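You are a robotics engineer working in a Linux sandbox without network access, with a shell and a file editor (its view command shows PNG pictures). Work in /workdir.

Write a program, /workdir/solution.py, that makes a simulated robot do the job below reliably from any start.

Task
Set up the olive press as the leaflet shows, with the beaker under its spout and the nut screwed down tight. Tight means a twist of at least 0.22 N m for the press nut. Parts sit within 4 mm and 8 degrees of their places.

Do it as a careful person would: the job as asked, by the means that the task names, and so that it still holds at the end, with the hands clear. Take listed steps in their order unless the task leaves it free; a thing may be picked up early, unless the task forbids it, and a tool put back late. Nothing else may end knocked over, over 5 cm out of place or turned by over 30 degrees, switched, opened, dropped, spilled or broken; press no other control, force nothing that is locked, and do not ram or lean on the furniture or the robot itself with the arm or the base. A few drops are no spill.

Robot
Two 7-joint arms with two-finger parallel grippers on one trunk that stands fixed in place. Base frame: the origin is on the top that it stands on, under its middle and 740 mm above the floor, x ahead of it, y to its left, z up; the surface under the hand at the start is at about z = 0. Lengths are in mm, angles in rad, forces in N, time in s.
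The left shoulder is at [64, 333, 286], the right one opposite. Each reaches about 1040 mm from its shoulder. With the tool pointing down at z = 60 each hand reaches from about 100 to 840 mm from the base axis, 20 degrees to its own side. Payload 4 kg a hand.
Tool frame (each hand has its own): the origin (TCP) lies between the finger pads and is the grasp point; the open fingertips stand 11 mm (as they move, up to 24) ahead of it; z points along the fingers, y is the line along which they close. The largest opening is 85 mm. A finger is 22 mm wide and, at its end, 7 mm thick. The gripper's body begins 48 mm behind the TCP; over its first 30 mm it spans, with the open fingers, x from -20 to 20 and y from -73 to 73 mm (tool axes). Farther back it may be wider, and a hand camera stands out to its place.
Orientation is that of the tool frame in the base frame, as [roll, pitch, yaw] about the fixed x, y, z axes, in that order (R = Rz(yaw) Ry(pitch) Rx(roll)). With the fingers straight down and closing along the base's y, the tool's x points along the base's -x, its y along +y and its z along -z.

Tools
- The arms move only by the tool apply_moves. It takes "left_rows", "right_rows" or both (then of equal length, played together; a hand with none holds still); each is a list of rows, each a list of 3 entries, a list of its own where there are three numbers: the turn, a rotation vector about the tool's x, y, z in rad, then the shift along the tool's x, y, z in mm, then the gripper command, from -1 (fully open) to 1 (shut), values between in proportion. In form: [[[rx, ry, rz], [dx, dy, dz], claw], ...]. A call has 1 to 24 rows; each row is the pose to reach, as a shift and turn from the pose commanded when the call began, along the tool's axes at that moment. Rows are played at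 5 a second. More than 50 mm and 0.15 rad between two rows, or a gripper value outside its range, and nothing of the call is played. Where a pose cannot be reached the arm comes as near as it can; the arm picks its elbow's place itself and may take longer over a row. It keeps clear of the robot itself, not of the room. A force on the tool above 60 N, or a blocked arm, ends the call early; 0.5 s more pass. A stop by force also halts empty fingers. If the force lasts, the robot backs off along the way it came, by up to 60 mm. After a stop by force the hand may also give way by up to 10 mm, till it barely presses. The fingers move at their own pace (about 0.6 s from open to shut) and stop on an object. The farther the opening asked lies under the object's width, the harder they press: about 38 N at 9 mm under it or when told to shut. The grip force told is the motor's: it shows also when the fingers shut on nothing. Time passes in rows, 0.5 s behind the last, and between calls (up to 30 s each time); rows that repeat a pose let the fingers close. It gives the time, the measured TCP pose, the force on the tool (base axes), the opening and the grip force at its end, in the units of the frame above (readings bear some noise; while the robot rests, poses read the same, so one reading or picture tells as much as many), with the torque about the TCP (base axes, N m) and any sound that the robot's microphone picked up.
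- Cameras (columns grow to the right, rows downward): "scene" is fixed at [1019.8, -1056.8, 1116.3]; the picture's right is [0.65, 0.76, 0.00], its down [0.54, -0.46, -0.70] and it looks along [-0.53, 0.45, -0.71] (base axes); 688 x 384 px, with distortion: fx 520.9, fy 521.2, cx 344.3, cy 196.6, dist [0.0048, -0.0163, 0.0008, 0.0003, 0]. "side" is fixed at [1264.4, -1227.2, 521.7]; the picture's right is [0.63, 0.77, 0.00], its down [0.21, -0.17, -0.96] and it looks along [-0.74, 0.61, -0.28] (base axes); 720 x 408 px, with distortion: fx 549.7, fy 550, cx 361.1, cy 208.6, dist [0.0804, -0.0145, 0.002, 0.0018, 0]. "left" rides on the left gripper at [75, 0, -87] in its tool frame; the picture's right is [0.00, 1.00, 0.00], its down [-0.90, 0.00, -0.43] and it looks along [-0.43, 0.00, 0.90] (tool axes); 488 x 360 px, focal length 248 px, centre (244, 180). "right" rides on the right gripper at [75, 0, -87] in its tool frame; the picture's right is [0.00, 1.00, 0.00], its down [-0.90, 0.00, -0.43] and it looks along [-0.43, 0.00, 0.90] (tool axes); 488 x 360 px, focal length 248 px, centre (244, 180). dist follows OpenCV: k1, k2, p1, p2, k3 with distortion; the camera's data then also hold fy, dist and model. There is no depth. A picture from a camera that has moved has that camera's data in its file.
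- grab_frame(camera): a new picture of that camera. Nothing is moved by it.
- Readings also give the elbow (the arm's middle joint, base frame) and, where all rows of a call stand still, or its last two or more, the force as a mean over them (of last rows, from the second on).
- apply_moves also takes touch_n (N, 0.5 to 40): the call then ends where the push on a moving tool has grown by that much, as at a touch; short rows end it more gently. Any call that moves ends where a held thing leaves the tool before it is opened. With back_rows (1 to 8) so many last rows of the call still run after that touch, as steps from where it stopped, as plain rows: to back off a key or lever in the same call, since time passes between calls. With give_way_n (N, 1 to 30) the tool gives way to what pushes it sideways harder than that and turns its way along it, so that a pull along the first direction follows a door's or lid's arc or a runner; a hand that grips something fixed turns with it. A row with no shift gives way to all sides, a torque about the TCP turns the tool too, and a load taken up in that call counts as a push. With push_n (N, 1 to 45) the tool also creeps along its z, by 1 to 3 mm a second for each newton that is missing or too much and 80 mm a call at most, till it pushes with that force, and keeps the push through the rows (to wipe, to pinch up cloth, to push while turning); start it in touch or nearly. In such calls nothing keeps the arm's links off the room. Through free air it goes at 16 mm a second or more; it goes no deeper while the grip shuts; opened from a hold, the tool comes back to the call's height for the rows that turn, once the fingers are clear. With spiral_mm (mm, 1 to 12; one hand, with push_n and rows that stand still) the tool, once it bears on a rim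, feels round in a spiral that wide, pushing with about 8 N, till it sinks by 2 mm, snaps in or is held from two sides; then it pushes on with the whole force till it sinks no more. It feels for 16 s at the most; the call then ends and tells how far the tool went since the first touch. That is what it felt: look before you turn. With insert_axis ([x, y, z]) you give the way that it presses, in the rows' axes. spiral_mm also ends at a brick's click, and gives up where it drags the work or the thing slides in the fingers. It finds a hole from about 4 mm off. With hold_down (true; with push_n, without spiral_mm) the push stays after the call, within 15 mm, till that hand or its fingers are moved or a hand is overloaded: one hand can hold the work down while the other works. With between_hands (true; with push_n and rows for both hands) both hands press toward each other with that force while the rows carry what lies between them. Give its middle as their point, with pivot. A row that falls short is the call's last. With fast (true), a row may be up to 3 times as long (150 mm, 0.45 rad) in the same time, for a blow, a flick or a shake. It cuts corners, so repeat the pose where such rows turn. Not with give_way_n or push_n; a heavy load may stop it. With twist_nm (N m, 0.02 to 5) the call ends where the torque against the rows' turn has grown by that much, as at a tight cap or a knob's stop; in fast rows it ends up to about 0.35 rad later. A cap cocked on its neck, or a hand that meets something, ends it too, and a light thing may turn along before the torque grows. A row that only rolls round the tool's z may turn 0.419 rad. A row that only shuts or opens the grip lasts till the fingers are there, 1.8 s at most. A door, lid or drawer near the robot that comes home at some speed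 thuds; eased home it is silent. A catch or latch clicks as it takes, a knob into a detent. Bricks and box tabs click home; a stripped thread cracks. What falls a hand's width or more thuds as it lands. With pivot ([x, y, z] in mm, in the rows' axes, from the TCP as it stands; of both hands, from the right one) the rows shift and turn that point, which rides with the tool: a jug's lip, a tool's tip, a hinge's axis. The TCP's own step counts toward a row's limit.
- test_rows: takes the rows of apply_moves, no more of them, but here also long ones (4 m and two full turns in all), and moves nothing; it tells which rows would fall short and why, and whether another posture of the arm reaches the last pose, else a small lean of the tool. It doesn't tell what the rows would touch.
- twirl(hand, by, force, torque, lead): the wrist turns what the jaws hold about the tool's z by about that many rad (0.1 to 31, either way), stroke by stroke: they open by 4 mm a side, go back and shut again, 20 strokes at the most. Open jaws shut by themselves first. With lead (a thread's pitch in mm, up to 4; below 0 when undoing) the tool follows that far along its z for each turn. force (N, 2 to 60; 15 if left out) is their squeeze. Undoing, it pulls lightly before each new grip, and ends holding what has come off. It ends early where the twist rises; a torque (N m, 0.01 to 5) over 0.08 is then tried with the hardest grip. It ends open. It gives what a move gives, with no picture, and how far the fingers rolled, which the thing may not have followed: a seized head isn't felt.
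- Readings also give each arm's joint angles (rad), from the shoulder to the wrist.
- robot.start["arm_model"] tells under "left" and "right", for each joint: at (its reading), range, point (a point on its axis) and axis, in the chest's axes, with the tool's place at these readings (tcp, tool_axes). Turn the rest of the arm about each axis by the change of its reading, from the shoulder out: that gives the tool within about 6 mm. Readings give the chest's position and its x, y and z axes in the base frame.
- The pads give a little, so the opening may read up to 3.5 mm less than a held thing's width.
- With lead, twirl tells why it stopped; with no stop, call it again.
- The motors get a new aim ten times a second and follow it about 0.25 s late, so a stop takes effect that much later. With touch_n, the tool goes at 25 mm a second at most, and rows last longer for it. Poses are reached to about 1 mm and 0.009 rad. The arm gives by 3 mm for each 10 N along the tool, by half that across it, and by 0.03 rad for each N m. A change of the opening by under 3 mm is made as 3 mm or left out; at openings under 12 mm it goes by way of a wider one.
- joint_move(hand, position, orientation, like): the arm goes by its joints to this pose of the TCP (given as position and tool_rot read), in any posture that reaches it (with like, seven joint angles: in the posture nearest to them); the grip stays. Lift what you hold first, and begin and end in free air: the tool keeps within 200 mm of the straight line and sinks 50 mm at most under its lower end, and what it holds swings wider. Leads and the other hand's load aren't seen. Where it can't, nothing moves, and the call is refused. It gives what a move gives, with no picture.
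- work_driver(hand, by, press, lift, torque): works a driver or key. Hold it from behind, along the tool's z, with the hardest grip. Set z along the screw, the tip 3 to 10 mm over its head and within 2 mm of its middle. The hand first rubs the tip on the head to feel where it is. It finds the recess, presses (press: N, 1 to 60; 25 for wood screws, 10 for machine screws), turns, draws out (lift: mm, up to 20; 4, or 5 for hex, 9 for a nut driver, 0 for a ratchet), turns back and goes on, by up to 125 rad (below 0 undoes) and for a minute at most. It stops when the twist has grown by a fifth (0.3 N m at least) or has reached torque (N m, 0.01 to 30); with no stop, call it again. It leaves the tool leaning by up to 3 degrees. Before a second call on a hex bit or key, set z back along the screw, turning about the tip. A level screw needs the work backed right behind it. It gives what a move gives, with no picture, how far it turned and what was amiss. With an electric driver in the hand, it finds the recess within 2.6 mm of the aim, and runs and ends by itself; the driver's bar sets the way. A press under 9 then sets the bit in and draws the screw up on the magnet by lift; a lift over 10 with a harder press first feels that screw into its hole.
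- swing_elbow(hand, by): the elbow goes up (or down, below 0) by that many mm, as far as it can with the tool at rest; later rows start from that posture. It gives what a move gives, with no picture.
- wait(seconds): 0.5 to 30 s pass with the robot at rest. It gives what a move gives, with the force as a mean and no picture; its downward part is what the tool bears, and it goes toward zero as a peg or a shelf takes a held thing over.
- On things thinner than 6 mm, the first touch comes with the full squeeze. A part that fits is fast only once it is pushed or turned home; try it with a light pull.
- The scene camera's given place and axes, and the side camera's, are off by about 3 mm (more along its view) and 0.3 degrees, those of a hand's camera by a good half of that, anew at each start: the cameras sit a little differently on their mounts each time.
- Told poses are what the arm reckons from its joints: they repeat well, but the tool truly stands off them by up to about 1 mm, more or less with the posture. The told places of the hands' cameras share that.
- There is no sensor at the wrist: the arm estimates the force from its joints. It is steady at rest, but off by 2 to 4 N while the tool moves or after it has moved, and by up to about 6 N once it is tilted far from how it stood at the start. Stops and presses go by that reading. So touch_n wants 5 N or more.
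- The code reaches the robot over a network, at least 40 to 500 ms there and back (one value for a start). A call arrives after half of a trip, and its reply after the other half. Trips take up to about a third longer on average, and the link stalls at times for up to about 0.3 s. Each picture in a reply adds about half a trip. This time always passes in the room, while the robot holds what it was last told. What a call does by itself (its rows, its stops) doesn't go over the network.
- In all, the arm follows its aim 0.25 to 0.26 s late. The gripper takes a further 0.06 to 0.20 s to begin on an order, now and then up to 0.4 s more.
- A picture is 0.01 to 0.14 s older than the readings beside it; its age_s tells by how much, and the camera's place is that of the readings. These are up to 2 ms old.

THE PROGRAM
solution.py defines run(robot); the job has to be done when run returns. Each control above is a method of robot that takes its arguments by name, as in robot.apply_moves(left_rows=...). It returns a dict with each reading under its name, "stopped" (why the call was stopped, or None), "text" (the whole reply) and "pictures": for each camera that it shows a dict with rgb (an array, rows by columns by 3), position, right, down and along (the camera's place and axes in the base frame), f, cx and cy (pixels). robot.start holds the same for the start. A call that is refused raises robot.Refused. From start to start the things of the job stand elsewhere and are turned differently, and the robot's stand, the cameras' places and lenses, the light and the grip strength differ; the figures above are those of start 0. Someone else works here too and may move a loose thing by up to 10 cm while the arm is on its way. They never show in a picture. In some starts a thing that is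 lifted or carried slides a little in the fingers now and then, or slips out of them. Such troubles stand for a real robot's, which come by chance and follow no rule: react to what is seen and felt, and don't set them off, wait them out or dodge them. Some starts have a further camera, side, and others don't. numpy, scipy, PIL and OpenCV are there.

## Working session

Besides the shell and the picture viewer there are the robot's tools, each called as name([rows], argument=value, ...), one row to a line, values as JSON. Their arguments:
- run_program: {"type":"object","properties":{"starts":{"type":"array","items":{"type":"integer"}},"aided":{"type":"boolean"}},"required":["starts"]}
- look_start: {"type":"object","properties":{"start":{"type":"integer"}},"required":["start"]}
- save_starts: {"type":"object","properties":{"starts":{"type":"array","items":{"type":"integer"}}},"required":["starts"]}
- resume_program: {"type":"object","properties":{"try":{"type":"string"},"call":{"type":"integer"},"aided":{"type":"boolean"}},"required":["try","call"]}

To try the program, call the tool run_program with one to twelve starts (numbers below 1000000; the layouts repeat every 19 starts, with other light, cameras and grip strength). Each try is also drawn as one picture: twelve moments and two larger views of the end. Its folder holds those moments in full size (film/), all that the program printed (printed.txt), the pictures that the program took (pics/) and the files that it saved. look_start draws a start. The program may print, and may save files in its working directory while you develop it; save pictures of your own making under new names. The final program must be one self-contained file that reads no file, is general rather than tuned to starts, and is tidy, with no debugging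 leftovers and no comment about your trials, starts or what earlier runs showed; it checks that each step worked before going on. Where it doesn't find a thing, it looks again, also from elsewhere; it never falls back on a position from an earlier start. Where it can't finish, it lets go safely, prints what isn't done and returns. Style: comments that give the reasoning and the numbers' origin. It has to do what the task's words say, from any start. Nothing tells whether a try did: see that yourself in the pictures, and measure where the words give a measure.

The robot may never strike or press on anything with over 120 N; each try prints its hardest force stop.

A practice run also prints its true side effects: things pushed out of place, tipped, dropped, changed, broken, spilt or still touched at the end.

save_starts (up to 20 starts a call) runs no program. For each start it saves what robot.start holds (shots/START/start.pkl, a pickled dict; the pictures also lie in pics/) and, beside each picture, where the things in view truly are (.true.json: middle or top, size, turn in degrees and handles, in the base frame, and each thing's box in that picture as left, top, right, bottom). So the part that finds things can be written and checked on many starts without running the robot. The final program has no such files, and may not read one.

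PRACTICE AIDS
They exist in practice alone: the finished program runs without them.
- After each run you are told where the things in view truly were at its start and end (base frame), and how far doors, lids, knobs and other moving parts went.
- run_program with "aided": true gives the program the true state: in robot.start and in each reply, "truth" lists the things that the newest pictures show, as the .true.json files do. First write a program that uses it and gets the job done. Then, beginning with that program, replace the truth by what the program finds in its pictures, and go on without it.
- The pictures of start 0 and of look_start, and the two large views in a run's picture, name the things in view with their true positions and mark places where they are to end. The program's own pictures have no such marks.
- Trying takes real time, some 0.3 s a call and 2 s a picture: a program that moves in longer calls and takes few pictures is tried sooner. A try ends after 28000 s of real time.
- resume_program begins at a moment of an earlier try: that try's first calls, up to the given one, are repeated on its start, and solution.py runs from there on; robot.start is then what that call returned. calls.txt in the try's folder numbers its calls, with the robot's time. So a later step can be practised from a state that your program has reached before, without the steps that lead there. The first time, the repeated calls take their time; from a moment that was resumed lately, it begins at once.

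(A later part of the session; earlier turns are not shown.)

```bash
cd /workdir; cat src/b_vision.py
```

```text
# --------------------------------------------------------------------------------------- pictures

# Where a hand camera is meant to sit in the tool frame: it looks 25.5 degrees toward the fingers.
MOUNT = shift(75, 0, -87) @ turn('y', -25.5) @ turn('z', 90)
# How far it may sit off that: across and along its view (mm), then about these axes (rad).
MOUNT_SPREAD = np.array([1, 1, 2.5, 0.002, 0.002, 0.002])
# Edges of the open hand that stand out against any background, in the tool frame, for y > 0.
FINGER_LINES = np.array([
    [(12.38, 43.37, 5.10), (11.93, 49.73, 5.75)], [(7.41, 41.47, 7.57), (-5.92, 41.59, 7.55)],
    [(-7.43, 41.29, 5.59), (-7.19, 40.95, -25.31)], [(9.84, 53.59, -3.28), (9.99, 53.68, -22.85)],
    [(10.07, 59.18, -34.31), (10.68, 64.58, -36.94)], [(12.91, 7.52, -50.58), (13.07, 14.34, -50.65)],
    [(14.74, 49.76, -31.12), (15.09, 51.38, -32.63)]])
DIRECTIONS = 12     # edges are sorted into so many bearings


class Picture:
    def __init__(self, shot, tool, mount, opening):
        self.tool, self.eye = tool, tool @ mount
        self.rgb, self.focus = shot['rgb'], shot['f']
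        self.middle = np.array([shot['cx'], shot['cy']]) - 0.5
        self.size = np.array(self.rgb.shape[1::-1])
        # The square root evens out the contrast of edges in light and in shade.
        self.image = cv2.GaussianBlur(16 * np.sqrt(self.rgb.astype(np.float32)), (0, 0), 0.6)
        self.hand = Mesh(hand_solids(hand_boxes(opening)[:8] + [-1, 1, -0.3, 1, -1, 1])).front(inv(mount))

    def project(self, points):
        """The pixels of points given in the camera's frame."""
        return points[..., :2] / np.maximum(points[..., 2:], 1e-3) * self.focus + self.middle

    def shows(self, points, screens):
        """Which of the points lie in the picture and behind none of the triangles (camera's frame)."""
        pixels = self.project(points)
        shown = ((pixels > 3) & (pixels < self.size - 4)).all(1)
        if shown.any():
            corners = self.project(screens)
            near = (corners.max(1) > pixels[shown].min(0)) & (corners.min(1) < pixels[shown].max(0))
            shown[shown] = ~hidden(points[shown], screens[near.all(1)])
        return shown

    def outline(self, mesh, pose, screens):
        """Points on those edges of mesh that should show, and their directions (camera's frame)."""
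        lines = mesh.contour(pose)
        lines = lines[(lines[..., 2] > 20).all(1)]
        lengths = norm(np.diff(self.project(lines), axis=1)[:, 0], axis=1)
        points, directions = along(lines, max(2.5, lengths.sum() / 1500), lengths)
        shown = self.shows(points, np.vstack([mesh.front(pose), self.hand, *screens]))
        return points[shown], directions[shown]

    def normals(self, points, directions):
        way = self.project(points + 0.01 * directions) - self.project(points)
        return way[:, ::-1] * [1, -1] / (norm(way, axis=1, keepdims=True) + 1e-12)

    def contrast(self, pixels, normals, offsets):
        """The change of colour across an edge, at half-pixel offsets along each normal."""
        offsets = np.r_[offsets[0] - 0.5, offsets, offsets[-1] + 0.5]
        colours = 0
        for aside in (-1, 0, 1):
            where = (pixels + aside * normals[:, ::-1] * [-1, 1])[:, None] + normals[:, None] * offsets[:, None]
            colours += cv2.remap(self.image, where.astype(np.float32), None, cv2.INTER_CUBIC,
                                 borderMode=cv2.BORDER_REPLICATE) / 3
        return norm(colours[:, 2:] - colours[:, :-2], axis=2)

    def likeness(self, colour):
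        """For each pixel, from 0 to 1, how well it has that colour."""
        hue, chroma, brightness = self.colours
        if colour == 'dark':
            return np.interp(brightness, [0.5, 0.8], [1, 0])
        if colour == 'grey':
            return np.interp(chroma, [0.05, 0.1], [1, 0]) * np.interp(brightness, [0.25, 0.4], [0, 1])
        # Glare takes away chroma, and it moves a red far more than a brown or a yellow.
        slack = 25 if colour < 20 else 9
        return np.interp(abs(hue - colour), [slack, slack + 12], [1, 0]) * np.interp(chroma, [0.03, 0.06], [0, 1])

    @cached_property
    def colours(self):
        """Hue, chroma and brightness, with the grey of the table taken for white."""
        rgb = cv2.GaussianBlur(self.rgb.astype(np.float32), (0, 0), 0.8) + 1
        greyish = (rgb.max(2) > 50) & (rgb.min(2) > 0.7 * rgb.max(2))
        rgb /= np.median(rgb[greyish], axis=0) if greyish.any() else 128
        warm, yellow = (-np.diff(rgb, axis=2) / rgb.sum(2, keepdims=True)).transpose(2, 0, 1)
        return np.degrees(np.arctan2(yellow, warm)), np.hypot(warm, yellow), rgb.max(2)

    @cached_property
    def ridges(self):
        """For each bearing that a level edge may have, how surely one lies within 2 mm of a pixel."""
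        dx, dy = (cv2.Sobel(self.image, cv2.CV_32F, *order) / 8 for order in ((1, 0), (0, 1)))
        xx, xy, yy = (dx * dx).sum(2), (dx * dy).sum(2), (dy * dy).sum(2)
        strength = np.sqrt(xx + yy)
        sure = strength / (strength + 6) * (strength > 0.7 * cv2.dilate(strength, np.ones((3, 3))))
        # The edge and the eye span a plane, which holds just one level direction.
        angle = np.arctan2(2 * xy, xx - yy) / 2
        u, v = (np.mgrid[:self.size[1], :self.size[0]][::-1] - self.middle[:, None, None]) / self.focus
        plane = np.dstack([np.cos(angle), np.sin(angle), -u * np.cos(angle) - v * np.sin(angle)])
        level = bearing((plane @ self.eye[:3, :3].T).transpose(2, 0, 1)) + 90
        radius = max(1, round(2 * self.focus / self.eye[2, 3]))
        disc = cv2.getStructuringElement(cv2.MORPH_ELLIPSE, (2 * radius + 1,) * 2)
        return np.array([cv2.GaussianBlur(cv2.dilate(sure * (abs(wrap(2 * (level - b))) < 40), disc), (0, 0), 0.7)
                         for b in np.arange(DIRECTIONS) * 180 / DIRECTIONS])

    def pixels(self, places, offsets):
        """Rows and columns of each place plus each offset. Those outside the picture fall on its rim."""
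        places, offsets = moved(inv(self.eye), places).T, (offsets @ self.eye[:3, :3]).T
        x, y, z = places.astype(np.float32)[:, :, None] + offsets.astype(np.float32)[:, None]
        scale = self.focus / np.maximum(z, 1)
        return tuple(np.clip((side * scale + float(middle + 0.5)).astype(np.int32), 0, size - 1)
                     for side, middle, size in zip((y, x), self.middle[::-1], self.size[::-1]))

    def guesses(self, kind, floor, count):
        """The likeliest poses of kind standing at the height floor, found on a grid of 3 mm."""
        anchor = np.array(kind.spots[0], float)
        points, directions = kind.mesh.plan
        near = np.flatnonzero(norm((points - anchor)[:, :2], axis=1) < 150)
        near = near[np.linspace(0, len(near) - 1, 60).astype(int)]
        points, bearings = points[near] - anchor, bearing(directions[near].T)
        paint = np.pad(self.likeness(kind.colour)[1:-1, 1:-1], 1)
        grid = np.mgrid[TABLE[0]:TABLE[1]:3, TABLE[2]:TABLE[3]:3, :1].reshape(3, -1).T + [0, 0, floor + anchor[2]]
        grid = grid[paint[self.pixels(grid, np.zeros((1, 3)))][:, 0] > 0.3]
        found = []
        for yaw in np.arange(0, max(kind.period, 1), 4.0):
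            spin = turn('z', yaw)
            hues = paint[self.pixels(grid, moved(spin, kind.spots - anchor))].mean(1)
            places, hues = grid[hues > 0.45], hues[hues > 0.45]
            bins = np.round((bearings + yaw) * DIRECTIONS / 180).astype(int) % DIRECTIONS
            # A fifth of the points weeds out most places before all of them are tried.
            for some, keep in ((slice(0, None, 5), 300), (slice(None), 20 if kind.period else 300)):
                rows, columns = self.pixels(places, moved(spin, points[some]))
                scores = self.ridges[bins[some], rows, columns].mean(1) * (1 + hues)
                best = np.argsort(-scores)[:keep]
                places, hues = places[best], hues[best]
            found += [(score, place, yaw) for score, place in zip(scores[best], places - moved(spin, anchor))]
        found.sort(key=lambda entry: -entry[0])
        poses = []
        for score, place, yaw in found:
            if len(poses) == count or score < 0.5:
                break
            if all(norm(place - pose[:3, 3]) > 20 for pose in poses):
                poses.append(shift(*place) @ turn('z', yaw))
        return poses


def fit(views, spread):
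    """Finds the change of some numbers that lays model edges on the edges in pictures.

    Each view is (picture, place, marks): place(change) is a pose in the camera's frame, and
    marks(pose) gives the edge points and directions to look for. spread tells how far each number
    may be off. Returns the change, the share of points that met an edge, and their number.
    """
    random = np.random.default_rng(0)
    change, spread = np.zeros(len(spread)), np.array(spread, float)
    for reach in (None, 2.5, 1.5, 1.5):
        seen = []
        for picture, place, marks in views:
            pose = place(change * spread)
            points, directions = marks(pose)
            pixels, normals = picture.project(points), picture.normals(points, directions)
            nudged = [moved(place((change + step) * spread) @ inv(pose), points) for step in 1e-3 * np.eye(len(spread))]
            seen.append((picture, pixels, normals, 1e3 * ((picture.project(np.array(nudged)) - pixels) * normals).sum(2).T))
        slopes = np.vstack([entry[3] for entry in seen])
        if len(slopes) < 12:
            return change * spread, 0.0, len(slopes)
        span = reach or np.clip(np.ceil(2.5 * norm(slopes, axis=1).max()), 3, 60)
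        offsets = np.arange(-span - 0.5, span + 0.6, 0.5)
        contrast = np.vstack([picture.contrast(pixels, normals, offsets) for picture, pixels, normals, _ in seen if len(pixels)])
        before, here, after = contrast[:, :-2], contrast[:, 1:-1], contrast[:, 2:]
        peaks = here * ((here >= before) & (here > after) & (here > 4))     # 4 is above the grain
        offsets, each = offsets[1:-1], np.arange(len(slopes))
        if reach is None:
            # First a random search that narrows step by step, so as not to cling to a wrong edge.
            sure = (peaks / (peaks + 10)).astype(np.float32)
            for width in (1, 0.6, 0.35, 0.2, 0.1):
                blur = max(1.5, width * span / 4)
                tent = np.max([np.roll(sure, k, 1) * (1 - abs(k) / 2 / blur) for k in range(-int(2 * blur), int(2 * blur) + 1)], axis=0)
                tries = change + width * np.vstack([0 * change, random.normal(size=(1200, len(spread)))])
                cells = np.clip(2 * (tries @ slopes.T + span) + 0.5, 0, len(offsets) - 1).astype(int)
                change = tries[np.argmax(tent[each, cells].mean(1) - 0.004 * (tries ** 2).sum(1))]
            continue
        # Then least squares on the nearest edges, placed between pixels by a parabola.
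        best = np.argmax(np.sqrt(peaks) * np.exp(-(offsets / reach) ** 2), axis=1)
        met = peaks[each, best] > 0
        low, top, high = before[each, best], here[each, best], after[each, best]
        miss = offsets[best] + met * (low - high) / (4 * np.minimum(low - 2 * top + high, -1e-6))
        step = np.zeros(len(spread))
        for _ in range(3):
            # Neighbouring points err alike, so each counts as good to a pixel only.
            weighted = slopes.T * (met / (1 + ((miss - slopes @ step) / (0.3 * reach)) ** 2))
            step = np.linalg.solve(weighted @ slopes + np.eye(len(spread)), weighted @ miss - change)
        change = change + step
    return change * spread, np.mean(met & (abs(miss - slopes @ step) < 1)), len(slopes)


def match(mesh, pose, pictures, spread, others=(), pivot=None):
    """Fits mesh near pose. spread counts along and about the axes of pivot, in mm and degrees.

    others are (mesh, pose) of things that may hide it. Returns the pose, and the rest as fit does.
    """
    pivot = pose if pivot is None else pivot

    def place(change):
        return pivot @ screw(change) @ inv(pivot) @ pose

    def view(picture):
        eye = inv(picture.eye)
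        screens = [other.front(eye @ where) for other, where in others]
        return picture, lambda change: eye @ place(change), lambda at: picture.outline(mesh, at, screens)

    change, share, count = fit([view(picture) for picture in pictures], np.r_[spread[:3], np.radians(spread[3:])])
    return place(change), share, count


def calibrate(pictures, press=None):
    """Where a camera truly sits on its hand, from its open fingers and from views of the press.

    Returns the mount, the pose of the press as this arm reckons it, and the share of edges met.
    """
    points, directions = along(np.vstack([FINGER_LINES, FINGER_LINES * [1, -1, 1]]), 1.0)

    def mount(change):
        return MOUNT @ screw(change[:6])

    def view(picture):
        return (picture, lambda change: inv(picture.tool @ mount(change)) @ press @ screw(change[6:]),
                lambda at: picture.outline(PRESS.mesh, at, []))

    views = [(picture, lambda change: inv(mount(change)), lambda at: (moved(at, points), directions @ at[:3, :3].T))
             for picture in pictures]
    if press is None:
        change, share, _ = fit(views, MOUNT_SPREAD)
        return mount(change), None, share
    change, share, _ = fit(views + [view(picture) for picture in pictures], np.r_[MOUNT_SPREAD, 2, 2, 1, 0.002, 0.002, 0.02])
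    return mount(change), press @ screw(change[6:]), share
```

```bash
cd /workdir; cat src/c_arm.py
```

```text
# ------------------------------------------------------------------------------------------- arms

WIDEST = 85.3
CAMERA = np.array([75.0, 0.0, -87.0])                   # in the tool frame
SIGHT = np.array([-0.174, 0.0, 0.985])                  # to the middle of what the fingers leave free
UPPER_ARM, FOREARM, HAND = 421.0, 314.0, 310.0          # between the joints of arm_model
LOWEST = 100.0      # nothing travels lower: the tallest loose part stands 80 mm high
TOUCH = 9.0         # the force estimate wanders by up to 6 N while the arm moves


class Setback(Exception):
    """A step did not go as planned."""


def viewing(point, distance, attitude):
    """The tool pose with that attitude from which the camera has point in free sight."""
    return shift(*(point - moved(attitude, CAMERA + distance * SIGHT))) @ attitude


def between(start, end, part):
    return start @ screw(unscrew(inv(start) @ end) * part)


class Arm:
    def __init__(self, robot, name):
        self.robot, self.name = robot, name
        model = robot.start['arm_model'][name]
        self.shoulder = np.add(robot.start['chest position'], [*model['point'][0][:2], 0])
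        # The two arms are mirror images, so their last joints count in opposite senses.
        self.sense = -np.sign(np.dot(model['axis'][6], model['tool_axes'][2]))
        self.offset = np.eye(4)     # brings this arm's readings in line with the other's
        self.mount = MOUNT
        self.claw = -1.0
        self.read(robot.start)

    def read(self, reply):
        told = shift(*reply[self.name + '_position'])
        told[:3, :3] = Rotation.from_euler('xyz', reply[self.name + '_tool_rot']).as_matrix()
        self.pose = self.offset @ told
        self.opening = reply[self.name + '_gripper_width']
        self.force = np.array(reply[self.name + '_wrist_force'])
        self.moment = np.array(reply[self.name + '_moment'])
        self.joints = np.array(reply[self.name + '_joint angles'])
        self.elbow = np.array(reply[self.name + '_elbow'])
        self.stopped = reply.get('stopped')

    def frame(self, pose):
        """The span from shoulder to wrist, its direction, and the way up at right angles to that."""
        reach = moved(pose, np.array([0, 0, -HAND])) - self.shoulder
        ahead = reach / norm(reach)
        up = np.array([0, 0, 1]) - ahead * ahead[2]
        return norm(reach), ahead, up / norm(up)

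    def posture(self, pose):
        """With the elbow up: the span from shoulder to wrist, the wrist's bend and its roll."""
        span, ahead, up = self.frame(pose)
        cos = np.clip((span ** 2 + FOREARM ** 2 - UPPER_ARM ** 2) / (2 * span * FOREARM), -1, 1)
        forearm = (cos * ahead - np.sqrt(1 - cos ** 2) * up) @ pose[:3, :3]
        return span, np.degrees(np.arccos(np.clip(forearm[2], -1, 1))), bearing(forearm)

    def ease(self, pose):
        """How far the pose is from the joints' ends and from a straight wrist, in about degrees."""
        span, bend, roll = self.posture(pose)
        return min((span - 250) / 3, (722 - span) / 3, bend - 16, 114 - bend, 168 - abs(roll))

    def rows(self, poses):
        rows, last = [], np.zeros(3)
        for pose in poses:
            motion = unscrew(inv(self.pose) @ pose)
            short_way = motion[3:]
            long_way = short_way * (1 - 2 * np.pi / max(norm(short_way), 1e-9))
            last = min(short_way, long_way, key=lambda way: norm(way - last))
            rows.append([last.tolist(), motion[:3].tolist(), self.claw])
        return {self.name + '_rows': rows}

    def can_follow(self, *legs):
        """Asks the robot, which also knows where it would meet itself. It takes 24 rows."""
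        poses = [leg[i] for leg in legs
                 for i in np.unique(np.linspace(0, len(leg) - 1, 24 // len(legs)).round().astype(int))]
        try:
            return 'fall short' not in self.robot.test_rows(**self.rows(poses))['text']
        except self.robot.Refused:
            return False

    def move(self, poses, pace=45.0, **guard):
        """Goes through the poses at pace mm a row. Tells whether it got there without a stop."""
        steps = []
        for start, end in zip([self.pose] + poses, poses):
            distance, angle = apart(start, end)
            count = int(max(distance / pace, angle / min(8, pace / 4))) + 1
            steps += [between(start, end, (i + 1) / count) for i in range(count)]
        for first in range(0, len(steps), 24):
            self.read(self.robot.apply_moves(**self.rows(steps[first:first + 24]), **guard))
            if self.stopped:
                return False
        return True

    def go(self, poses, pace=45.0, **guard):
        """A move that has to arrive."""
        if not self.move(poses, pace, **guard) or apart(self.pose, poses[-1])[0] > 10:
            raise Setback(f'the {self.name} arm did not arrive ({self.stopped})')

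    def travel(self, poses, pace=45.0):
        """A long move through free air. Left alone, the elbow would wander toward the wall behind."""
        for first in range(0, len(poses), 10):
            self.go(poses[first:first + 10], pace)
            _, ahead, up = self.frame(self.pose)
            elbow = self.elbow - self.shoulder
            if abs(bearing([elbow @ up, elbow @ np.cross(ahead, up)])) > 18:
                self.read(self.robot.swing_elbow(hand=self.name, by=200))

    def grip(self, opening):
        self.claw = float(np.clip(1 - 2 * opening / WIDEST, -1, 1))
        self.read(self.robot.apply_moves(**self.rows([self.pose])))

    def picture(self):
        self.read(self.robot.wait(seconds=0.5))     # the arm settles by up to 1.4 mm after a move
        shot = self.robot.grab_frame(camera=self.name)['pictures'][self.name]
        return Picture(shot, self.pose, self.mount, self.opening)

    def route(self, start, end, body, obstacles):
        """Poses from start straight up, round the arm's own base and straight down to end.

        body holds points of the hand and its load in the tool frame. They pass over the obstacles
        by 20 mm, and no higher than needed, so that a part that slips has not far to fall.
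        """
        a, b = start[:3, 3] - self.shoulder, end[:3, 3] - self.shoulder
        swing = wrap(bearing(b) - bearing(a))
        # The last joint cannot go all the way round: turn the way that keeps it within its range.
        roll = self.posture(start)[2]
        if start is self.pose:
            told = self.sense * np.degrees(self.joints[6])
            roll = told + wrap(roll - told)
        expected = swing + self.posture(end)[2] - roll
        spin = expected + wrap(bearing(end[:, 1]) - bearing(start[:, 1]) - expected)
        tilt = unscrew(inv(turn('z', spin) @ start) @ end) * [0, 0, 0, 1, 1, 1]
        parts = np.linspace(0, 1, int(max(norm(b - a) / 40, abs(spin) / 8)) + 2)
        tall = obstacles[obstacles[:, 2] > LOWEST - 20]

        def arc(bulge):
            poses, lifts = [], []
            for part in parts:
                radius = np.interp(part, [0, 1], [norm(a[:2]), norm(b[:2])]) + bulge * np.sin(np.pi * part)
                pose = turn('z', spin * part) @ start @ screw(tilt * part)
                pose[:3, 3] = self.shoulder + moved(turn('z', bearing(a) + swing * part),
                                                    np.array([radius, 0, a[2] + (b[2] - a[2]) * part]))
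                points = moved(pose, body)
                under = np.where(cdist(points[:, :2], tall[:, :2]) < 25, tall[:, 2] + 20, 0)
                lifts.append(max(0, (under.max(1, initial=LOWEST) - points[:, 2]).max()))
                poses.append(pose)
            heights = np.array([pose[2, 3] for pose in poses]) + lifts
            # One rise and one descent, each a pose early, as the arm cuts corners.
            heights = np.minimum(np.maximum.accumulate(heights), np.maximum.accumulate(heights[::-1])[::-1])
            heights = np.max([heights, np.r_[heights[1:], 0], np.r_[0, heights[:-1]]], axis=0)
            return [shift(z=z - pose[2, 3]) @ pose for pose, z in zip(poses, heights)]

        # A leaning hand that turns near the base or at full stretch needs a wider or closer arc.
        arcs = [arc(0)]
        if min(map(self.ease, arcs[0][1:-1]), default=0) < 0:
            arcs += [arc(bulge) for bulge in (70, 140, -70, -140)]
        return max(arcs, key=lambda poses: min(map(self.ease, poses[1:-1]), default=0)) + [end]
```

```bash
cd /workdir; cat src/d_scene.py src/e_grasp.py
```

```text
# ------------------------------------------------------------------------------------------ scene

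# In the order in which they are sought: a large thing, once known, explains away what looks like
# a small one on it.
STOCK = {PRESS: 1, LEAFLET: 1, BASKET: 2, MAT: 2, REST: 1, STAPLE: 2, PLATE: 2, DISC: 1, BLOCK: 4, NUT: 1, BEAKER: 1}
# The arms' columns, and the trunk's pole with its clamp.
STAND = Mesh([tube(0, 48, 0, 330, 16, shift(62, y)) for y in (-331, 331)]
             + [tube(0, 62, 0, 130, 16), tube(0, 40, 130, 330, 16)])
FROM_ABOVE = turn('x', 180) @ shift(z=-1e5)
SURE = 0.6          # of a part's edges so many are met where it truly lies, mostly about 0.9


@dataclass(eq=False)
class Thing:
    kind: Kind
    pose: np.ndarray
    loose: bool = True      # it lies about on the table, where someone may move it

    @property
    def middle(self):
        return moved(self.pose, (self.kind.mesh.points.min(0) + self.kind.mesh.points.max(0)) / 2)


def standing(kind, mm, degrees):
    """The spread for a thing that stands flat on a known floor."""
    return mm, mm, 0.3, 0.1, 0.1, degrees if kind.period else 0.01


class Scene:
    """What is known to be where."""

    def __init__(self):
        self.things = []

    def all(self, kind):
        return [thing for thing in self.things if thing.kind is kind]

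    def lacks(self, kind):
        return len(self.all(kind)) < STOCK[kind]

    def others(self, thing=None):
        return [(STAND, np.eye(4))] + [(other.kind.mesh, other.pose) for other in self.things if other is not thing]

    def cloud(self, thing=None):
        """Points on everything but thing."""
        return np.vstack([moved(pose, mesh.skin) for mesh, pose in self.others(thing)])

    def sight(self, thing, pictures, spread, least=0.6):
        """Fits thing in those pictures that should show at least that part of it.

        Returns its pose and the share of its edges met, which is None if no picture shows it.
        """
        kind, others = thing.kind, self.others(thing)

        def shown(picture, points):
            eye = inv(picture.eye)
            screens = np.vstack([picture.hand] + [mesh.front(eye @ pose) for mesh, pose in others])
            return picture.shows(moved(eye @ thing.pose, points), screens)

        pictures = [picture for picture in pictures if shown(picture, kind.mesh.plan[0]).mean() >= least]
        if not pictures:
            return thing.pose, None
        pose, share, _ = match(kind.mesh, thing.pose, pictures, spread, others)
        spots = np.array(kind.spots, float)
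        hues = np.concatenate([picture.likeness(kind.colour)[picture.pixels(moved(pose, spots), np.zeros((1, 3)))]
                               [shown(picture, spots + [0, 0, 0.5]), 0] for picture in pictures])
        return pose, share * (len(hues) == 0 or hues.mean() > 0.5)

    def covered(self, thing):
        """Whether something else is known to stand in its place."""
        below = moved(thing.pose, np.array(thing.kind.spots, float)) * [1, 1, 0]
        screens = [mesh.front(FROM_ABOVE @ pose) for mesh, pose in self.others(thing)
                   if not (thing.kind is STAPLE and mesh is REST.mesh)]
        return hidden(moved(FROM_ABOVE, below), np.vstack(screens)).any()

    def discover(self, kind, pictures):
        if kind is STAPLE:      # too small to be found alone: they stand in the sockets of their rest
            guesses = [(pictures, rest.pose @ shift(0, y, 14)) for rest in self.all(REST) for y in (-28, 28)]
        else:
            guesses = [([picture], pose) for picture in pictures for pose in picture.guesses(kind, 0, STOCK[kind] + 2)]
        least = 0.35 if kind is LEAFLET else 0.6
        found = []
        for first, pose in guesses:
            thing = Thing(kind, pose, loose=kind not in (PRESS, LEAFLET))
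            if self.covered(thing) or any(apart(pose, other.pose)[0] < 4 for share, other in found if share > SURE):
                continue
            thing.pose, share = self.sight(thing, first, standing(kind, 2, 3), least)
            if share and share > 0.45:
                thing.pose, share = self.sight(thing, pictures, standing(kind, 1, 1), least)
                found.append((share or 0, thing))
        for share, thing in sorted(found, key=lambda entry: -entry[0]):
            if share > SURE and self.lacks(kind) and not self.covered(thing):
                self.things.append(thing)

    def review(self, pictures):
        """Follows the loose things, forgets those that are gone and seeks all that are lacking."""
        for thing in [thing for thing in self.things if thing.loose]:
            pose, share = self.sight(thing, pictures, standing(thing.kind, 1.5, 2))
            if share is not None:
                thing.pose = pose
                if share < SURE - 0.1:
                    self.things.remove(thing)
        for kind in STOCK:
            if self.lacks(kind):
                self.discover(kind, pictures)


# ----------------------------------------------------------------------------------------- grasps

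@dataclass(eq=False)
class Grasp:
    tool: np.ndarray    # in the part's frame
    width: float
    slack: float        # how far each finger stands off the part on the way in
    cost: float

    @property
    def opening(self):
        return self.width + 2 * self.slack

    @property
    def release(self):
        return max(self.width + 4, 14)      # the gripper does not go straight to less than 12 mm


def pinch(place, heading, lean, width, slack=7.0, cost=0.0):
    """A grasp with the ends of the pads over place, and their lowest corner at its height."""
    rise = 11 * (np.cos(np.radians(lean)) + abs(np.sin(np.radians(lean))))
    tool = place @ shift(z=rise) @ pointing_down(heading, lean) @ shift(z=11 - tip_ahead(width))
    return Grasp(tool, width, slack, cost + abs(lean) / 60)


# A hand that stands upright beside the spindle meets it with its links, so most grasps lean.
GRASPS = {
    BEAKER: [pinch(shift(z=24), 0, lean, 56) for lean in (0, 20)],
    # A pad 22 mm wide bears on its corners in the mat's hole, 17 mm from the middle.
    MAT: [pinch(shift(37.3, 0, 9), heading, lean, 39.5, slack=4.5, cost=float(lean < 0))
          for heading in (-90, 90) for lean in (-45, 45)],
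    # The inner finger has to stay above the mats, which end 34 mm under the rim.
    BASKET: [pinch(turn('z', 19.4 * stave) @ shift(67.7, 0, 55), heading, lean, 7.5, cost=0.6 * abs(stave))
             for stave in range(-2, 3) for heading in (-90, 90) for lean in (20, 32, 45)],
    STAPLE: [pinch(shift(0, y, 32), 90, lean, 34, slack=6) for y in (-3, 0, 3) for lean in (-15, 0, 15, 30)],
    PLATE: [pinch(shift(x, 0, 15), heading, lean, 7.2) for x in (37, 41) for heading in (0, 180) for lean in (-11, 0, 11)],
    # Off the block's middle, the inner finger finds room between the spindle and a plate's fin.
    BLOCK: [pinch(shift(x, 0, 12), 0, lean, 24, slack=6) for x in (-15.5, 15.5) for lean in (-25, 25, 38)],
    DISC: [pinch(shift(z=8), 0, 0, 32)],
    NUT: [pinch(shift(z=4), 0, 0, 34)],
}


def alike(kind, pose):
    """The poses in which kind looks just as it does at pose."""
    return [pose @ turn('z', angle) for angle in np.arange(0, 360, kind.period or 15)]


def room(tool, opening, cloud):
    """The least distance from the hand to the points or the table, below 0 where they enter it."""
    boxes = hand_boxes(opening)
    points = moved(inv(tool), cloud)
    points[:, 1] = abs(points[:, 1])
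    points = points[(abs(points[:, 0]) < 115) & (points[:, 1] < 90) & (points[:, 2] < 40)]
    beyond = np.maximum(boxes[:, None, ::2] - points, points - boxes[:, None, 1::2])
    distances = norm(np.maximum(beyond, 0), axis=2) + np.minimum(beyond.max(2), 0)
    # The table's height is known far better than the place of anything on it.
    return min(distances.min(initial=20), 3 * moved(tool, merged(hand_solids(boxes))[0])[:, 2].min())


@dataclass(eq=False)
class Plan:
    arm: Arm
    thing: Thing
    grasp: Grasp
    spin: np.ndarray    # which of the thing's like poses the grasp counts from
    goal: np.ndarray
    merit: float

    @property
    def pick(self):
        return self.thing.pose @ self.spin @ self.grasp.tool

    @property
    def place(self):
        return self.goal @ self.grasp.tool


def plans(scene, arms, things, goals):
    """The ways to bring one of the things to one of the goals, best first.

    goals(grasp, arm) gives the poses that would do for the part.
    """
    kind, found = things[0].kind, []

    def near(thing, pose):
        cloud = scene.cloud(thing)
        return cloud[norm(cloud[:, :2] - pose[:2, 3], axis=1) < 280]

    def best(arm, grasp, poses, rise, merit):
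        eases = [min(arm.ease(shift(z=z) @ pose @ grasp.tool) for z in (0, rise)) for pose in poses]
        rated = [(merit(pose @ grasp.tool) + np.interp(ease, [2, 12, 25], [0, 2.5, 3]), i)
                 for i, (pose, ease) in enumerate(zip(poses, eases)) if ease > 2]
        return [(value, poses[i]) for value, i in sorted(rated, reverse=True)[:2]]

    for thing in things:
        here, there = near(thing, thing.pose), near(thing, scene.all(PRESS)[0].pose)
        for arm, grasp in itertools.product(arms, GRASPS[kind]):
            ends = goals(grasp, arm)
            places = best(arm, grasp, ends, max([SPINDLE_TOP + 25 - end[2, 3] for end in ends], default=0),
                          lambda tool: min(room(tool, grasp.release, there), 5))
            picks = places and best(arm, grasp, alike(kind, thing.pose), LOWEST,
                                    lambda tool: np.interp(room(tool, grasp.opening, here), [-30, 3, 12], [-30, 3, 6]))
            found += [Plan(arm, thing, grasp, inv(thing.pose) @ start, goal, a + b - grasp.cost)
                      for (a, start), (b, goal) in itertools.product(picks, places)]
    return sorted(found, key=lambda plan: -plan.merit)
```

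```bash
cd /workdir; cat src/f_job.py; cat mk.py dev/hooks.py dev/x_run.py dev/embed.py
```

```text
# -------------------------------------------------------------------------------------------- job

# Seen from 400 mm, these points cover the table: each with the arm that looks and its lean.
SURVEY = [('left', 280, 120, 0), ('left', 380, -80, 0), ('left', 180, -80, 0), ('right', 350, -420, 0),
          ('right', 380, -680, 0), ('right', 180, -680, 0)]
PARKED = {'left': shift(350, 330, 400) @ pointing_down(0), 'right': shift(350, -740, 400) @ pointing_down(-55)}
HAND_POINTS = Mesh(hand_solids(hand_boxes(WIDEST)[[0, 2, 4, 6, 8, 9, 10]])).skin[::25]
MAT_ASIDE = 9.0     # so far off the middle a mat leaves room for a finger beside the spindle
TIGHT = 0.35        # N m: well above the 0.22 asked for, as the torque is only an estimate
PITCH = 4.0


class Job:
    def __init__(self, robot):
        self.robot, self.scene = robot, Scene()
        self.arms = {name: Arm(robot, name) for name in ('right', 'left')}
        self.load = None    # the thing in the fingers and its pose in the tool frame

    @property
    def press(self):
        return self.scene.all(PRESS)[0].pose

    # ---------------------------------------------------------------------------- getting about

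    def route(self, arm, start, end, load=None):
        thing, held = load or (None, None)
        body = HAND_POINTS if load is None else np.vstack([HAND_POINTS, moved(held, thing.kind.mesh.skin[::12])])
        return arm.route(start, end, body, self.scene.cloud(thing)[::6])

    def make_way(self, arm):
        for other in self.arms.values():
            if other is not arm and apart(other.pose, PARKED[other.name])[0] > 20:
                other.travel(self.route(other, other.pose, PARKED[other.name]))

    def view(self, arm, point, distance, heading=0, lean=0):
        """A picture of point, or None if the arm cannot get there. heading counts from its reach."""
        self.make_way(arm)
        attitude = pointing_down(bearing(point - arm.shoulder) + heading, lean)
        path = self.route(arm, arm.pose, viewing(point, distance, attitude))
        if arm.can_follow(path):
            arm.travel(path)
            return arm.picture()

    # ---------------------------------------------------------------------------------- looking

    def prepare(self):
        """Finds the press, and learns from it and from the fingers how each camera sits."""
        for arm in self.arms.values():
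            arm.grip(WIDEST)
            arm.mount = calibrate([arm.picture()])[0]
        for name, x, y, lean in SURVEY[3:] + SURVEY[:3]:
            picture = self.view(self.arms[name], np.array([x, y, 0.0]), 400, lean=lean)
            self.scene.discover(PRESS, [picture] if picture else [])
            if not self.scene.lacks(PRESS):
                break
        else:
            raise Setback('the press was not found')
        press, = self.scene.all(PRESS)
        # Errors of the mount turn with the hand, so views from all round tell them from the press's.
        views = {'right': [(-120, 0), (0, 0), (120, 0)], 'left': [(130, -15), (0, 25), (-130, -15)]}
        for name, arm in self.arms.items():
            pictures = [self.view(arm, moved(press.pose, np.array([20, 0, TRAY_FLOOR])), 330, *view) for view in views[name]]
            mount, seen, share = calibrate([picture for picture in pictures if picture], press.pose)
            if share < SURE:
                raise Setback(f'the {name} camera did not make out the press')
            if name == 'right':
                press.pose = shift(*seen[:2, 3]) @ turn('z', bearing(seen[:, 0]))
            arm.mount, arm.offset = mount, shift(*(press.pose - seen)[:3, 3])
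            arm.pose = arm.offset @ arm.pose

    def survey(self):
        pictures = [self.view(self.arms[name], np.array([x, y, 0.0]), 400, lean=lean) for name, x, y, lean in SURVEY]
        pictures.append(self.view(self.arms['right'], np.array([100, -640, 80.0]), 340, 75, -15))
        self.scene.review([picture for picture in pictures if picture])

    def lacking(self):
        return [kind for kind in STOCK if kind is not LEAFLET and self.scene.lacks(kind)]

    def search(self, arm, point):
        """Looks for what has gone: round point first, and then all over the table."""
        for x, y in (0, 0), (40, 90), (40, -90):
            picture = self.lacking() and self.view(arm, point * [1, 1, 0] + [x, y, 0], 380)
            if picture:
                self.scene.review([picture])
        if self.lacking():
            self.survey()

    # ------------------------------------------------------------------------- picking and placing

    def choose(self, things, goals):
        for plan in plans(self.scene, self.arms.values(), things, goals)[:30]:
            arm = plan.arm
            self.make_way(arm)
            load = plan.thing, inv(plan.pick) @ plan.thing.pose
            if arm.can_follow(self.route(arm, arm.pose, plan.pick), self.route(arm, plan.pick, plan.place, load)):
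                return plan
        raise Setback(f'no arm can bring the {things[0].kind.name} to its place')

    def reach(self, kind, goals):
        """Brings an open hand over a loose part of that kind, and makes sure that it is still there."""
        for _ in range(6):
            things = [thing for thing in self.scene.all(kind) if thing.loose]
            if not things:
                raise Setback(f'no {kind.name} was found')
            plan = self.choose(things, goals)
            arm, thing = plan.arm, plan.thing
            arm.travel(self.route(arm, arm.pose, plan.pick)[:-1])
            known, planned = list(self.scene.things), thing.pose
            self.scene.review([arm.picture()])
            if self.scene.things == known and apart(thing.pose, planned)[0] < 6:
                return plan
            self.search(arm, planned[:3, 3])
        raise Setback(f'the {kind.name} did not stay in sight')

    def take(self, plan):
        arm, thing, grasp = plan.arm, plan.thing, plan.grasp
        arm.grip(grasp.opening)
        top = moved(thing.pose, thing.kind.mesh.points)[:, 2].max()
        arm.go([shift(z=min(arm.pose[2, 3] - plan.pick[2, 3], 45)) @ plan.pick])
        arm.go([plan.pick], pace=4, touch_n=TOUCH)
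        arm.grip(0)
        self.load = thing, inv(plan.pick) @ thing.pose @ plan.spin
        thing.loose = False
        arm.go([shift(z=30) @ arm.pose], pace=6)
        self.check_load(plan)

    def check_load(self, plan):
        """Measures how the part sits in the fingers. Returns the tool pose that puts it in its place."""
        arm, (thing, held) = plan.arm, self.load
        picture = arm.picture()
        if arm.opening < plan.grasp.width / 2:
            raise Setback(f'the {thing.kind.name} is not in the fingers')
        # The pads fix it across; it may slide along them and swing between them.
        pivot = arm.pose @ shift(z=tip_ahead(arm.opening) - 8)
        thing.pose, share = arm.pose @ held, 0
        for scale in 1, 2.5, 2.5, 1:
            pose, met, _ = match(thing.kind.mesh, thing.pose, [picture], scale * np.array([2, 0.5, 2, 1, 3, 1.5]),
                                 self.scene.others(thing), pivot)
            if met > share + 0.02:
                thing.pose, share = pose, met
        self.load = thing, inv(arm.pose) @ thing.pose
        return plan.goal @ inv(self.load[1])

    def carry(self, plan):
        arm = plan.arm
        # The beaker goes down beyond the spout, which overhangs its place by 13 mm.
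        outside = shift(*22 * self.press[:3, 0]) if plan.thing.kind is BEAKER else np.eye(4)
        arm.travel(self.route(arm, arm.pose, outside @ plan.goal @ inv(self.load[1]), self.load)[:-1], pace=30)
        tool = self.check_load(plan)
        arm.go([shift(z=arm.pose[2, 3] - tool[2, 3]) @ outside @ tool], pace=10)
        arm.go([shift(z=4) @ outside @ tool, shift(z=4) @ tool], pace=4, touch_n=TOUCH)
        return self.check_load(plan)

    def set_down(self, plan, tool):
        arm, thing = plan.arm, plan.thing
        arm.go([shift(z=3) @ tool], pace=2, touch_n=TOUCH)
        arm.move([shift(z=-3) @ tool], pace=0.8, touch_n=TOUCH)
        if arm.pose[2, 3] > tool[2, 3] + 2.5:
            raise Setback(f'the {thing.kind.name} caught on something')
        self.let_go(plan)

    def let_go(self, plan):
        arm, thing = plan.arm, plan.thing
        arm.grip(plan.grasp.release)
        thing.pose, self.load = plan.goal, None
        arm.go([shift(z=32) @ arm.pose], pace=5)
        self.withdraw(arm)

    def withdraw(self, arm):
        arm.go(self.route(arm, arm.pose, arm.pose)[:1], pace=15)
        arm.grip(WIDEST)

    def inspect(self, arm, thing):
        thing.pose, share = self.scene.sight(thing, [arm.picture()], standing(thing.kind, 2, 2), 0.2)
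        return share

    def centre_mat(self, arm, mat, goal):
        """Pushes the mat home with the edges of both fingers, which leave it no way to roll off."""
        gap = 24
        reach = np.sqrt(57 ** 2 - (gap / 2) ** 2)
        way = (mat.pose - goal)[:3, 3]
        aside = shift(*goal[:3, 3]) @ turn('z', bearing(way))
        options = [aside @ shift(reach, 0, 11) @ pointing_down(heading, lean) @ shift(11 if heading == 0 else -11, 0, -tip_ahead(gap))
                   for heading, lean in ((0, 0), (0, -15), (180, 15), (180, 30))]
        cloud = self.scene.cloud(mat)
        end = max(options, key=lambda tool: min(room(tool, gap, cloud), 4) + min(arm.ease(tool), 15) / 3)
        start = shift(*aside[:3, 0] * (norm(way[:2]) + 5)) @ end
        arm.travel(self.route(arm, arm.pose, start)[:-1])
        arm.grip(gap)
        arm.go([shift(z=25) @ start], pace=15)
        arm.go([start], pace=4, touch_n=TOUCH)
        arm.move([end], pace=1.5, touch_n=12)
        arm.go([start, shift(z=30) @ start], pace=6)
        self.withdraw(arm)
        mat.pose = goal

    def fit_part(self, kind, goal):
        def goals(grasp, arm):
            return [pose @ shift(MAT_ASIDE if kind is MAT else 0) for pose in alike(kind, goal)]

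        for _ in range(4):
            plan = self.reach(kind, goals)
            try:
                self.take(plan)
                self.set_down(plan, self.carry(plan))
                break
            except Setback as setback:
                print(setback)
                if plan.arm.opening > 3:
                    raise
                self.load = None
                self.scene.things.remove(plan.thing)
                self.withdraw(plan.arm)
                self.scene.review([plan.arm.picture()])
                self.search(plan.arm, plan.arm.pose[:3, 3])
        self.inspect(plan.arm, plan.thing)
        if kind is MAT:
            self.centre_mat(plan.arm, plan.thing, goal)
            self.inspect(plan.arm, plan.thing)
        return plan.thing

    def steps(self):
        """The leaflet's steps in their order: each part, and its place in the frame of the press."""
        yield BEAKER, shift(BEAKER_RING, 0, BOARD_TOP)
        floor = shift(z=TRAY_FLOOR)
        yield from ((MAT, floor @ shift(z=z)) for z in (0, 23))
        yield from ((BASKET, floor @ turn('z', angle)) for angle in (180, 0))
        yield from ((STAPLE, floor @ shift(0, y, LUG[2] - STAPLE_SEAT)) for y in (LUG[1], -LUG[1]))
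        yield from ((PLATE, floor @ shift(z=46) @ turn('z', angle)) for angle in (180, 0))
        for z, angle in (58, 0), (82, 90):
            yield from ((BLOCK, floor @ turn('z', angle) @ shift(0, y, z)) for y in (31, -31))
        yield DISC, floor @ shift(z=106)

    def screw_nut(self):
        goal = self.press @ shift(z=SPINDLE_TOP - 3)

        def goals(grasp, arm):
            return [pose for pose in alike(DISC, goal) if 70 < arm.posture(pose @ grasp.tool)[2] < 110]

        plan = self.reach(NUT, goals)
        self.take(plan)
        return plan, self.carry(plan)


import sys,glob
parts=sorted(glob.glob('/workdir/src/[a-z]_*.py'))
s=''.join(open(p).read() for p in parts)
for e in sys.argv[1:]: s+='\n\n'+open(e).read()
open('/workdir/solution.py','w').write(s.rstrip()+'\n')
# ---- development hooks
import pickle,time,traceback,sys as _sys
np.set_printoptions(suppress=True,precision=1,linewidth=200)
_log=open('log.txt','w');_n=[0];CALLS=[0];CLOCK=[0]
def log(*a): print('[%d %.0fs]'%(CALLS[0],CLOCK[0]),*a,file=_log,flush=True)
def P6(T): u=unscrew(T);return np.r_[u[:3],np.degrees(u[3:])]
class Spy:
    def __init__(s,r): s.r=r;s.start=r.start;s.Refused=r.Refused
    def __getattr__(s,n):
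        def f(**k):
            CALLS[0]+=1
            try: out=getattr(s.r,n)(**k)
            except s.r.Refused as e: log('REFUSED',n,str(e)[:200]);raise
            CLOCK[0]=out.get('clock',CLOCK[0])
            if n=='test_rows' and 'fall short' in out['text']: log('  test:',out['text'][:260].replace('\n',' '))
            if n=='swing_elbow': log('    swing',out[k['hand']+'_elbow'])
            if n in('apply_moves','twirl'):
                a='left' if 'left_rows' in k or k.get('hand')=='left' else 'right'
                g={x:y for x,y in k.items() if not x.endswith('_rows')}
                snd=[l for l in out['text'].split('\n') if 'sound' in l.lower() or 'heard' in l.lower()]
                if out['stopped'] or snd or VERBOSE or len(k.get(a+'_rows',[]))==1 and out[a+'_grip_force']>5 or out[a+'_elbow'][0]<-60 or out[a+'_joint angles'][5]<0:
                    log('   ',a[0],len(k.get(a+'_rows',[])),g or '',np.array(out[a+'_position']),'F',np.array(out[a+'_wrist_force']),'Mz',out[a+'_moment'][2],'el',np.round(out[a+'_elbow']),'w',out[a+'_gripper_width'],out[a+'_grip_force'],(out['stopped'] or '')[:90],*snd)
            return out
        return f
VERBOSE=False
def overlay(p,items,name):
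    im=cv2.resize(p.rgb[:,:,::-1],None,fx=2,fy=2,interpolation=cv2.INTER_CUBIC);im=((im/255.)**.75*255).astype(np.uint8).copy()
    for mesh,T,others in items:
        e=inv(p.eye);pts,_=p.outline(mesh,e@T,[m.front(e@w) for m,w in others])
        for u,v in p.project(pts)[::2]: cv2.circle(im,(int((2*u+.5)*16),int((2*v+.5)*16)),12,(0,255,0),-1,cv2.LINE_AA,4)
    cv2.imwrite('o%03d_%s.jpg'%(CALLS[0],name.replace(' ','_')),im)
_pic=Arm.picture;LAST=[None]
def _picture(s): LAST[0]=_pic(s);return LAST[0]
Arm.picture=_picture
_match=match;LASTFIT=[None]
FITS=[]
def match(*a,**k): LASTFIT[0]=_match(*a,**k);FITS.append(LASTFIT[0][1]);return LASTFIT[0]
def hook(cls,name,after):
    f=getattr(cls,name)
    def g(s,*a,**k): r=f(s,*a,**k);after(s,r,*a,**k);return r
    setattr(cls,name,g)
def _ch(j,p,*a):
    c=j.scene.cloud(p.thing);log('plan',p.thing.kind.name,p.arm.name,'at',p.thing.pose[:3,3],'lean',round(np.degrees(np.arcsin(p.grasp.tool[2,0]))),'room %.1f/%.1f ease %d/%d'%(room(p.pick,p.grasp.opening,c),room(p.place,p.grasp.release,c),p.arm.ease(p.pick),p.arm.ease(p.place)))
hook(Job,'choose',_ch)
def _cl(j,r,p,*a,**k):
    if j.load is None: return
    log('  held',P6(j.load[1]@p.grasp.tool),'share',np.round(100*np.array(FITS[-4:])).astype(int),'n',LASTFIT[0][2],'w',p.arm.opening);overlay(LAST[0],[(p.thing.kind.mesh,p.thing.pose,j.scene.others(p.thing))],'held')
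hook(Job,'check_load',_cl)
def _in(j,r,arm,t,*a,**k):
    log('  inspect',t.kind.name,(inv(j.press)@t.pose)[:3,3],'yaw %.1f'%bearing((inv(j.press)@t.pose)[:,0]),'share',r and np.round(r,2));overlay(LAST[0],[(t.kind.mesh,t.pose,j.scene.others(t))],'insp')
hook(Job,'inspect',_in)
_rev=Scene.review
def _review(s,P):
    b={t:t.pose for t in s.things};_rev(s,P)
    log('  review',len(P),'gone',[(t.kind.name,b[t][:2,3].round().tolist()) for t in b if t not in s.things],'new',[(t.kind.name,t.pose[:2,3].round().tolist()) for t in s.things if t not in b],'moved',[(t.kind.name,round(apart(t.pose,b[t])[0],1)) for t in s.things if t in b and apart(t.pose,b[t])[0]>1.5],'lacks',[k.name for k in STOCK if s.lacks(k)])
    if len(P)==1: overlay(P[0],[(t.kind.mesh,t.pose,s.others(t)) for t in s.things],'rev')
Scene.review=_review
hook(Job,'prepare',lambda j,r:log('press',P6(j.press),[(a.offset[:3,3],P6(inv(MOUNT)@a.mount)) for a in j.arms.values()]))
KINDS={k.name:k for k in STOCK}
def save(j,i):
    pickle.dump(dict(i=i,calls=CALLS[0],things=[(t.kind.name,t.pose,t.loose) for t in j.scene.things],arms={n:(a.mount,a.offset,a.claw) for n,a in j.arms.items()}),open('state%02d.pkl'%i,'wb'));log('STATE',i)
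def restore(j,d):
    j.scene.things=[Thing(KINDS[n],np.array(T),l) for n,T,l in d['things']];CALLS[0]=d['calls']
    for n,a in j.arms.items():
        a.mount,a.offset,a.claw=d['arms'][n];a.read(j.robot.start)
    return d['i']
def run(robot):
    j=Job(Spy(robot))
    try:
        if 'STATE' in globals(): n=restore(j,STATE)
        else: j.prepare();j.survey();save(j,0);n=0
        for i,(k,g) in list(enumerate(j.steps()))[n:]:
            j.fit_part(k,j.press@g);save(j,i+1)
        plan,tool=j.screw_nut();arm=plan.arm
        global VERBOSE;VERBOSE=True
        arm.move([shift(z=-12)@tool],pace=.8,touch_n=8);log(robot.wait(seconds=1)['text'][:900]);j.check_load(plan)
        for i in range(6):
            arm.move([arm.pose@turn('z',30)],pace=40,push_n=6);log('   ',arm.moment)
        j.check_load(plan);save(j,20)
    except Exception as e:
        log(traceback.format_exc());print('FAIL',repr(e))
# embed.py statefile -> dev/x_state.py
import sys,pickle,base64
b=open(sys.argv[1],'rb').read();print('call',pickle.loads(b)['calls'])
open('/workdir/dev/x_state.py','w').write('import base64\nSTATE=pickle.loads(base64.b64decode(%r))\n'%base64.b64encode(b).decode())
```

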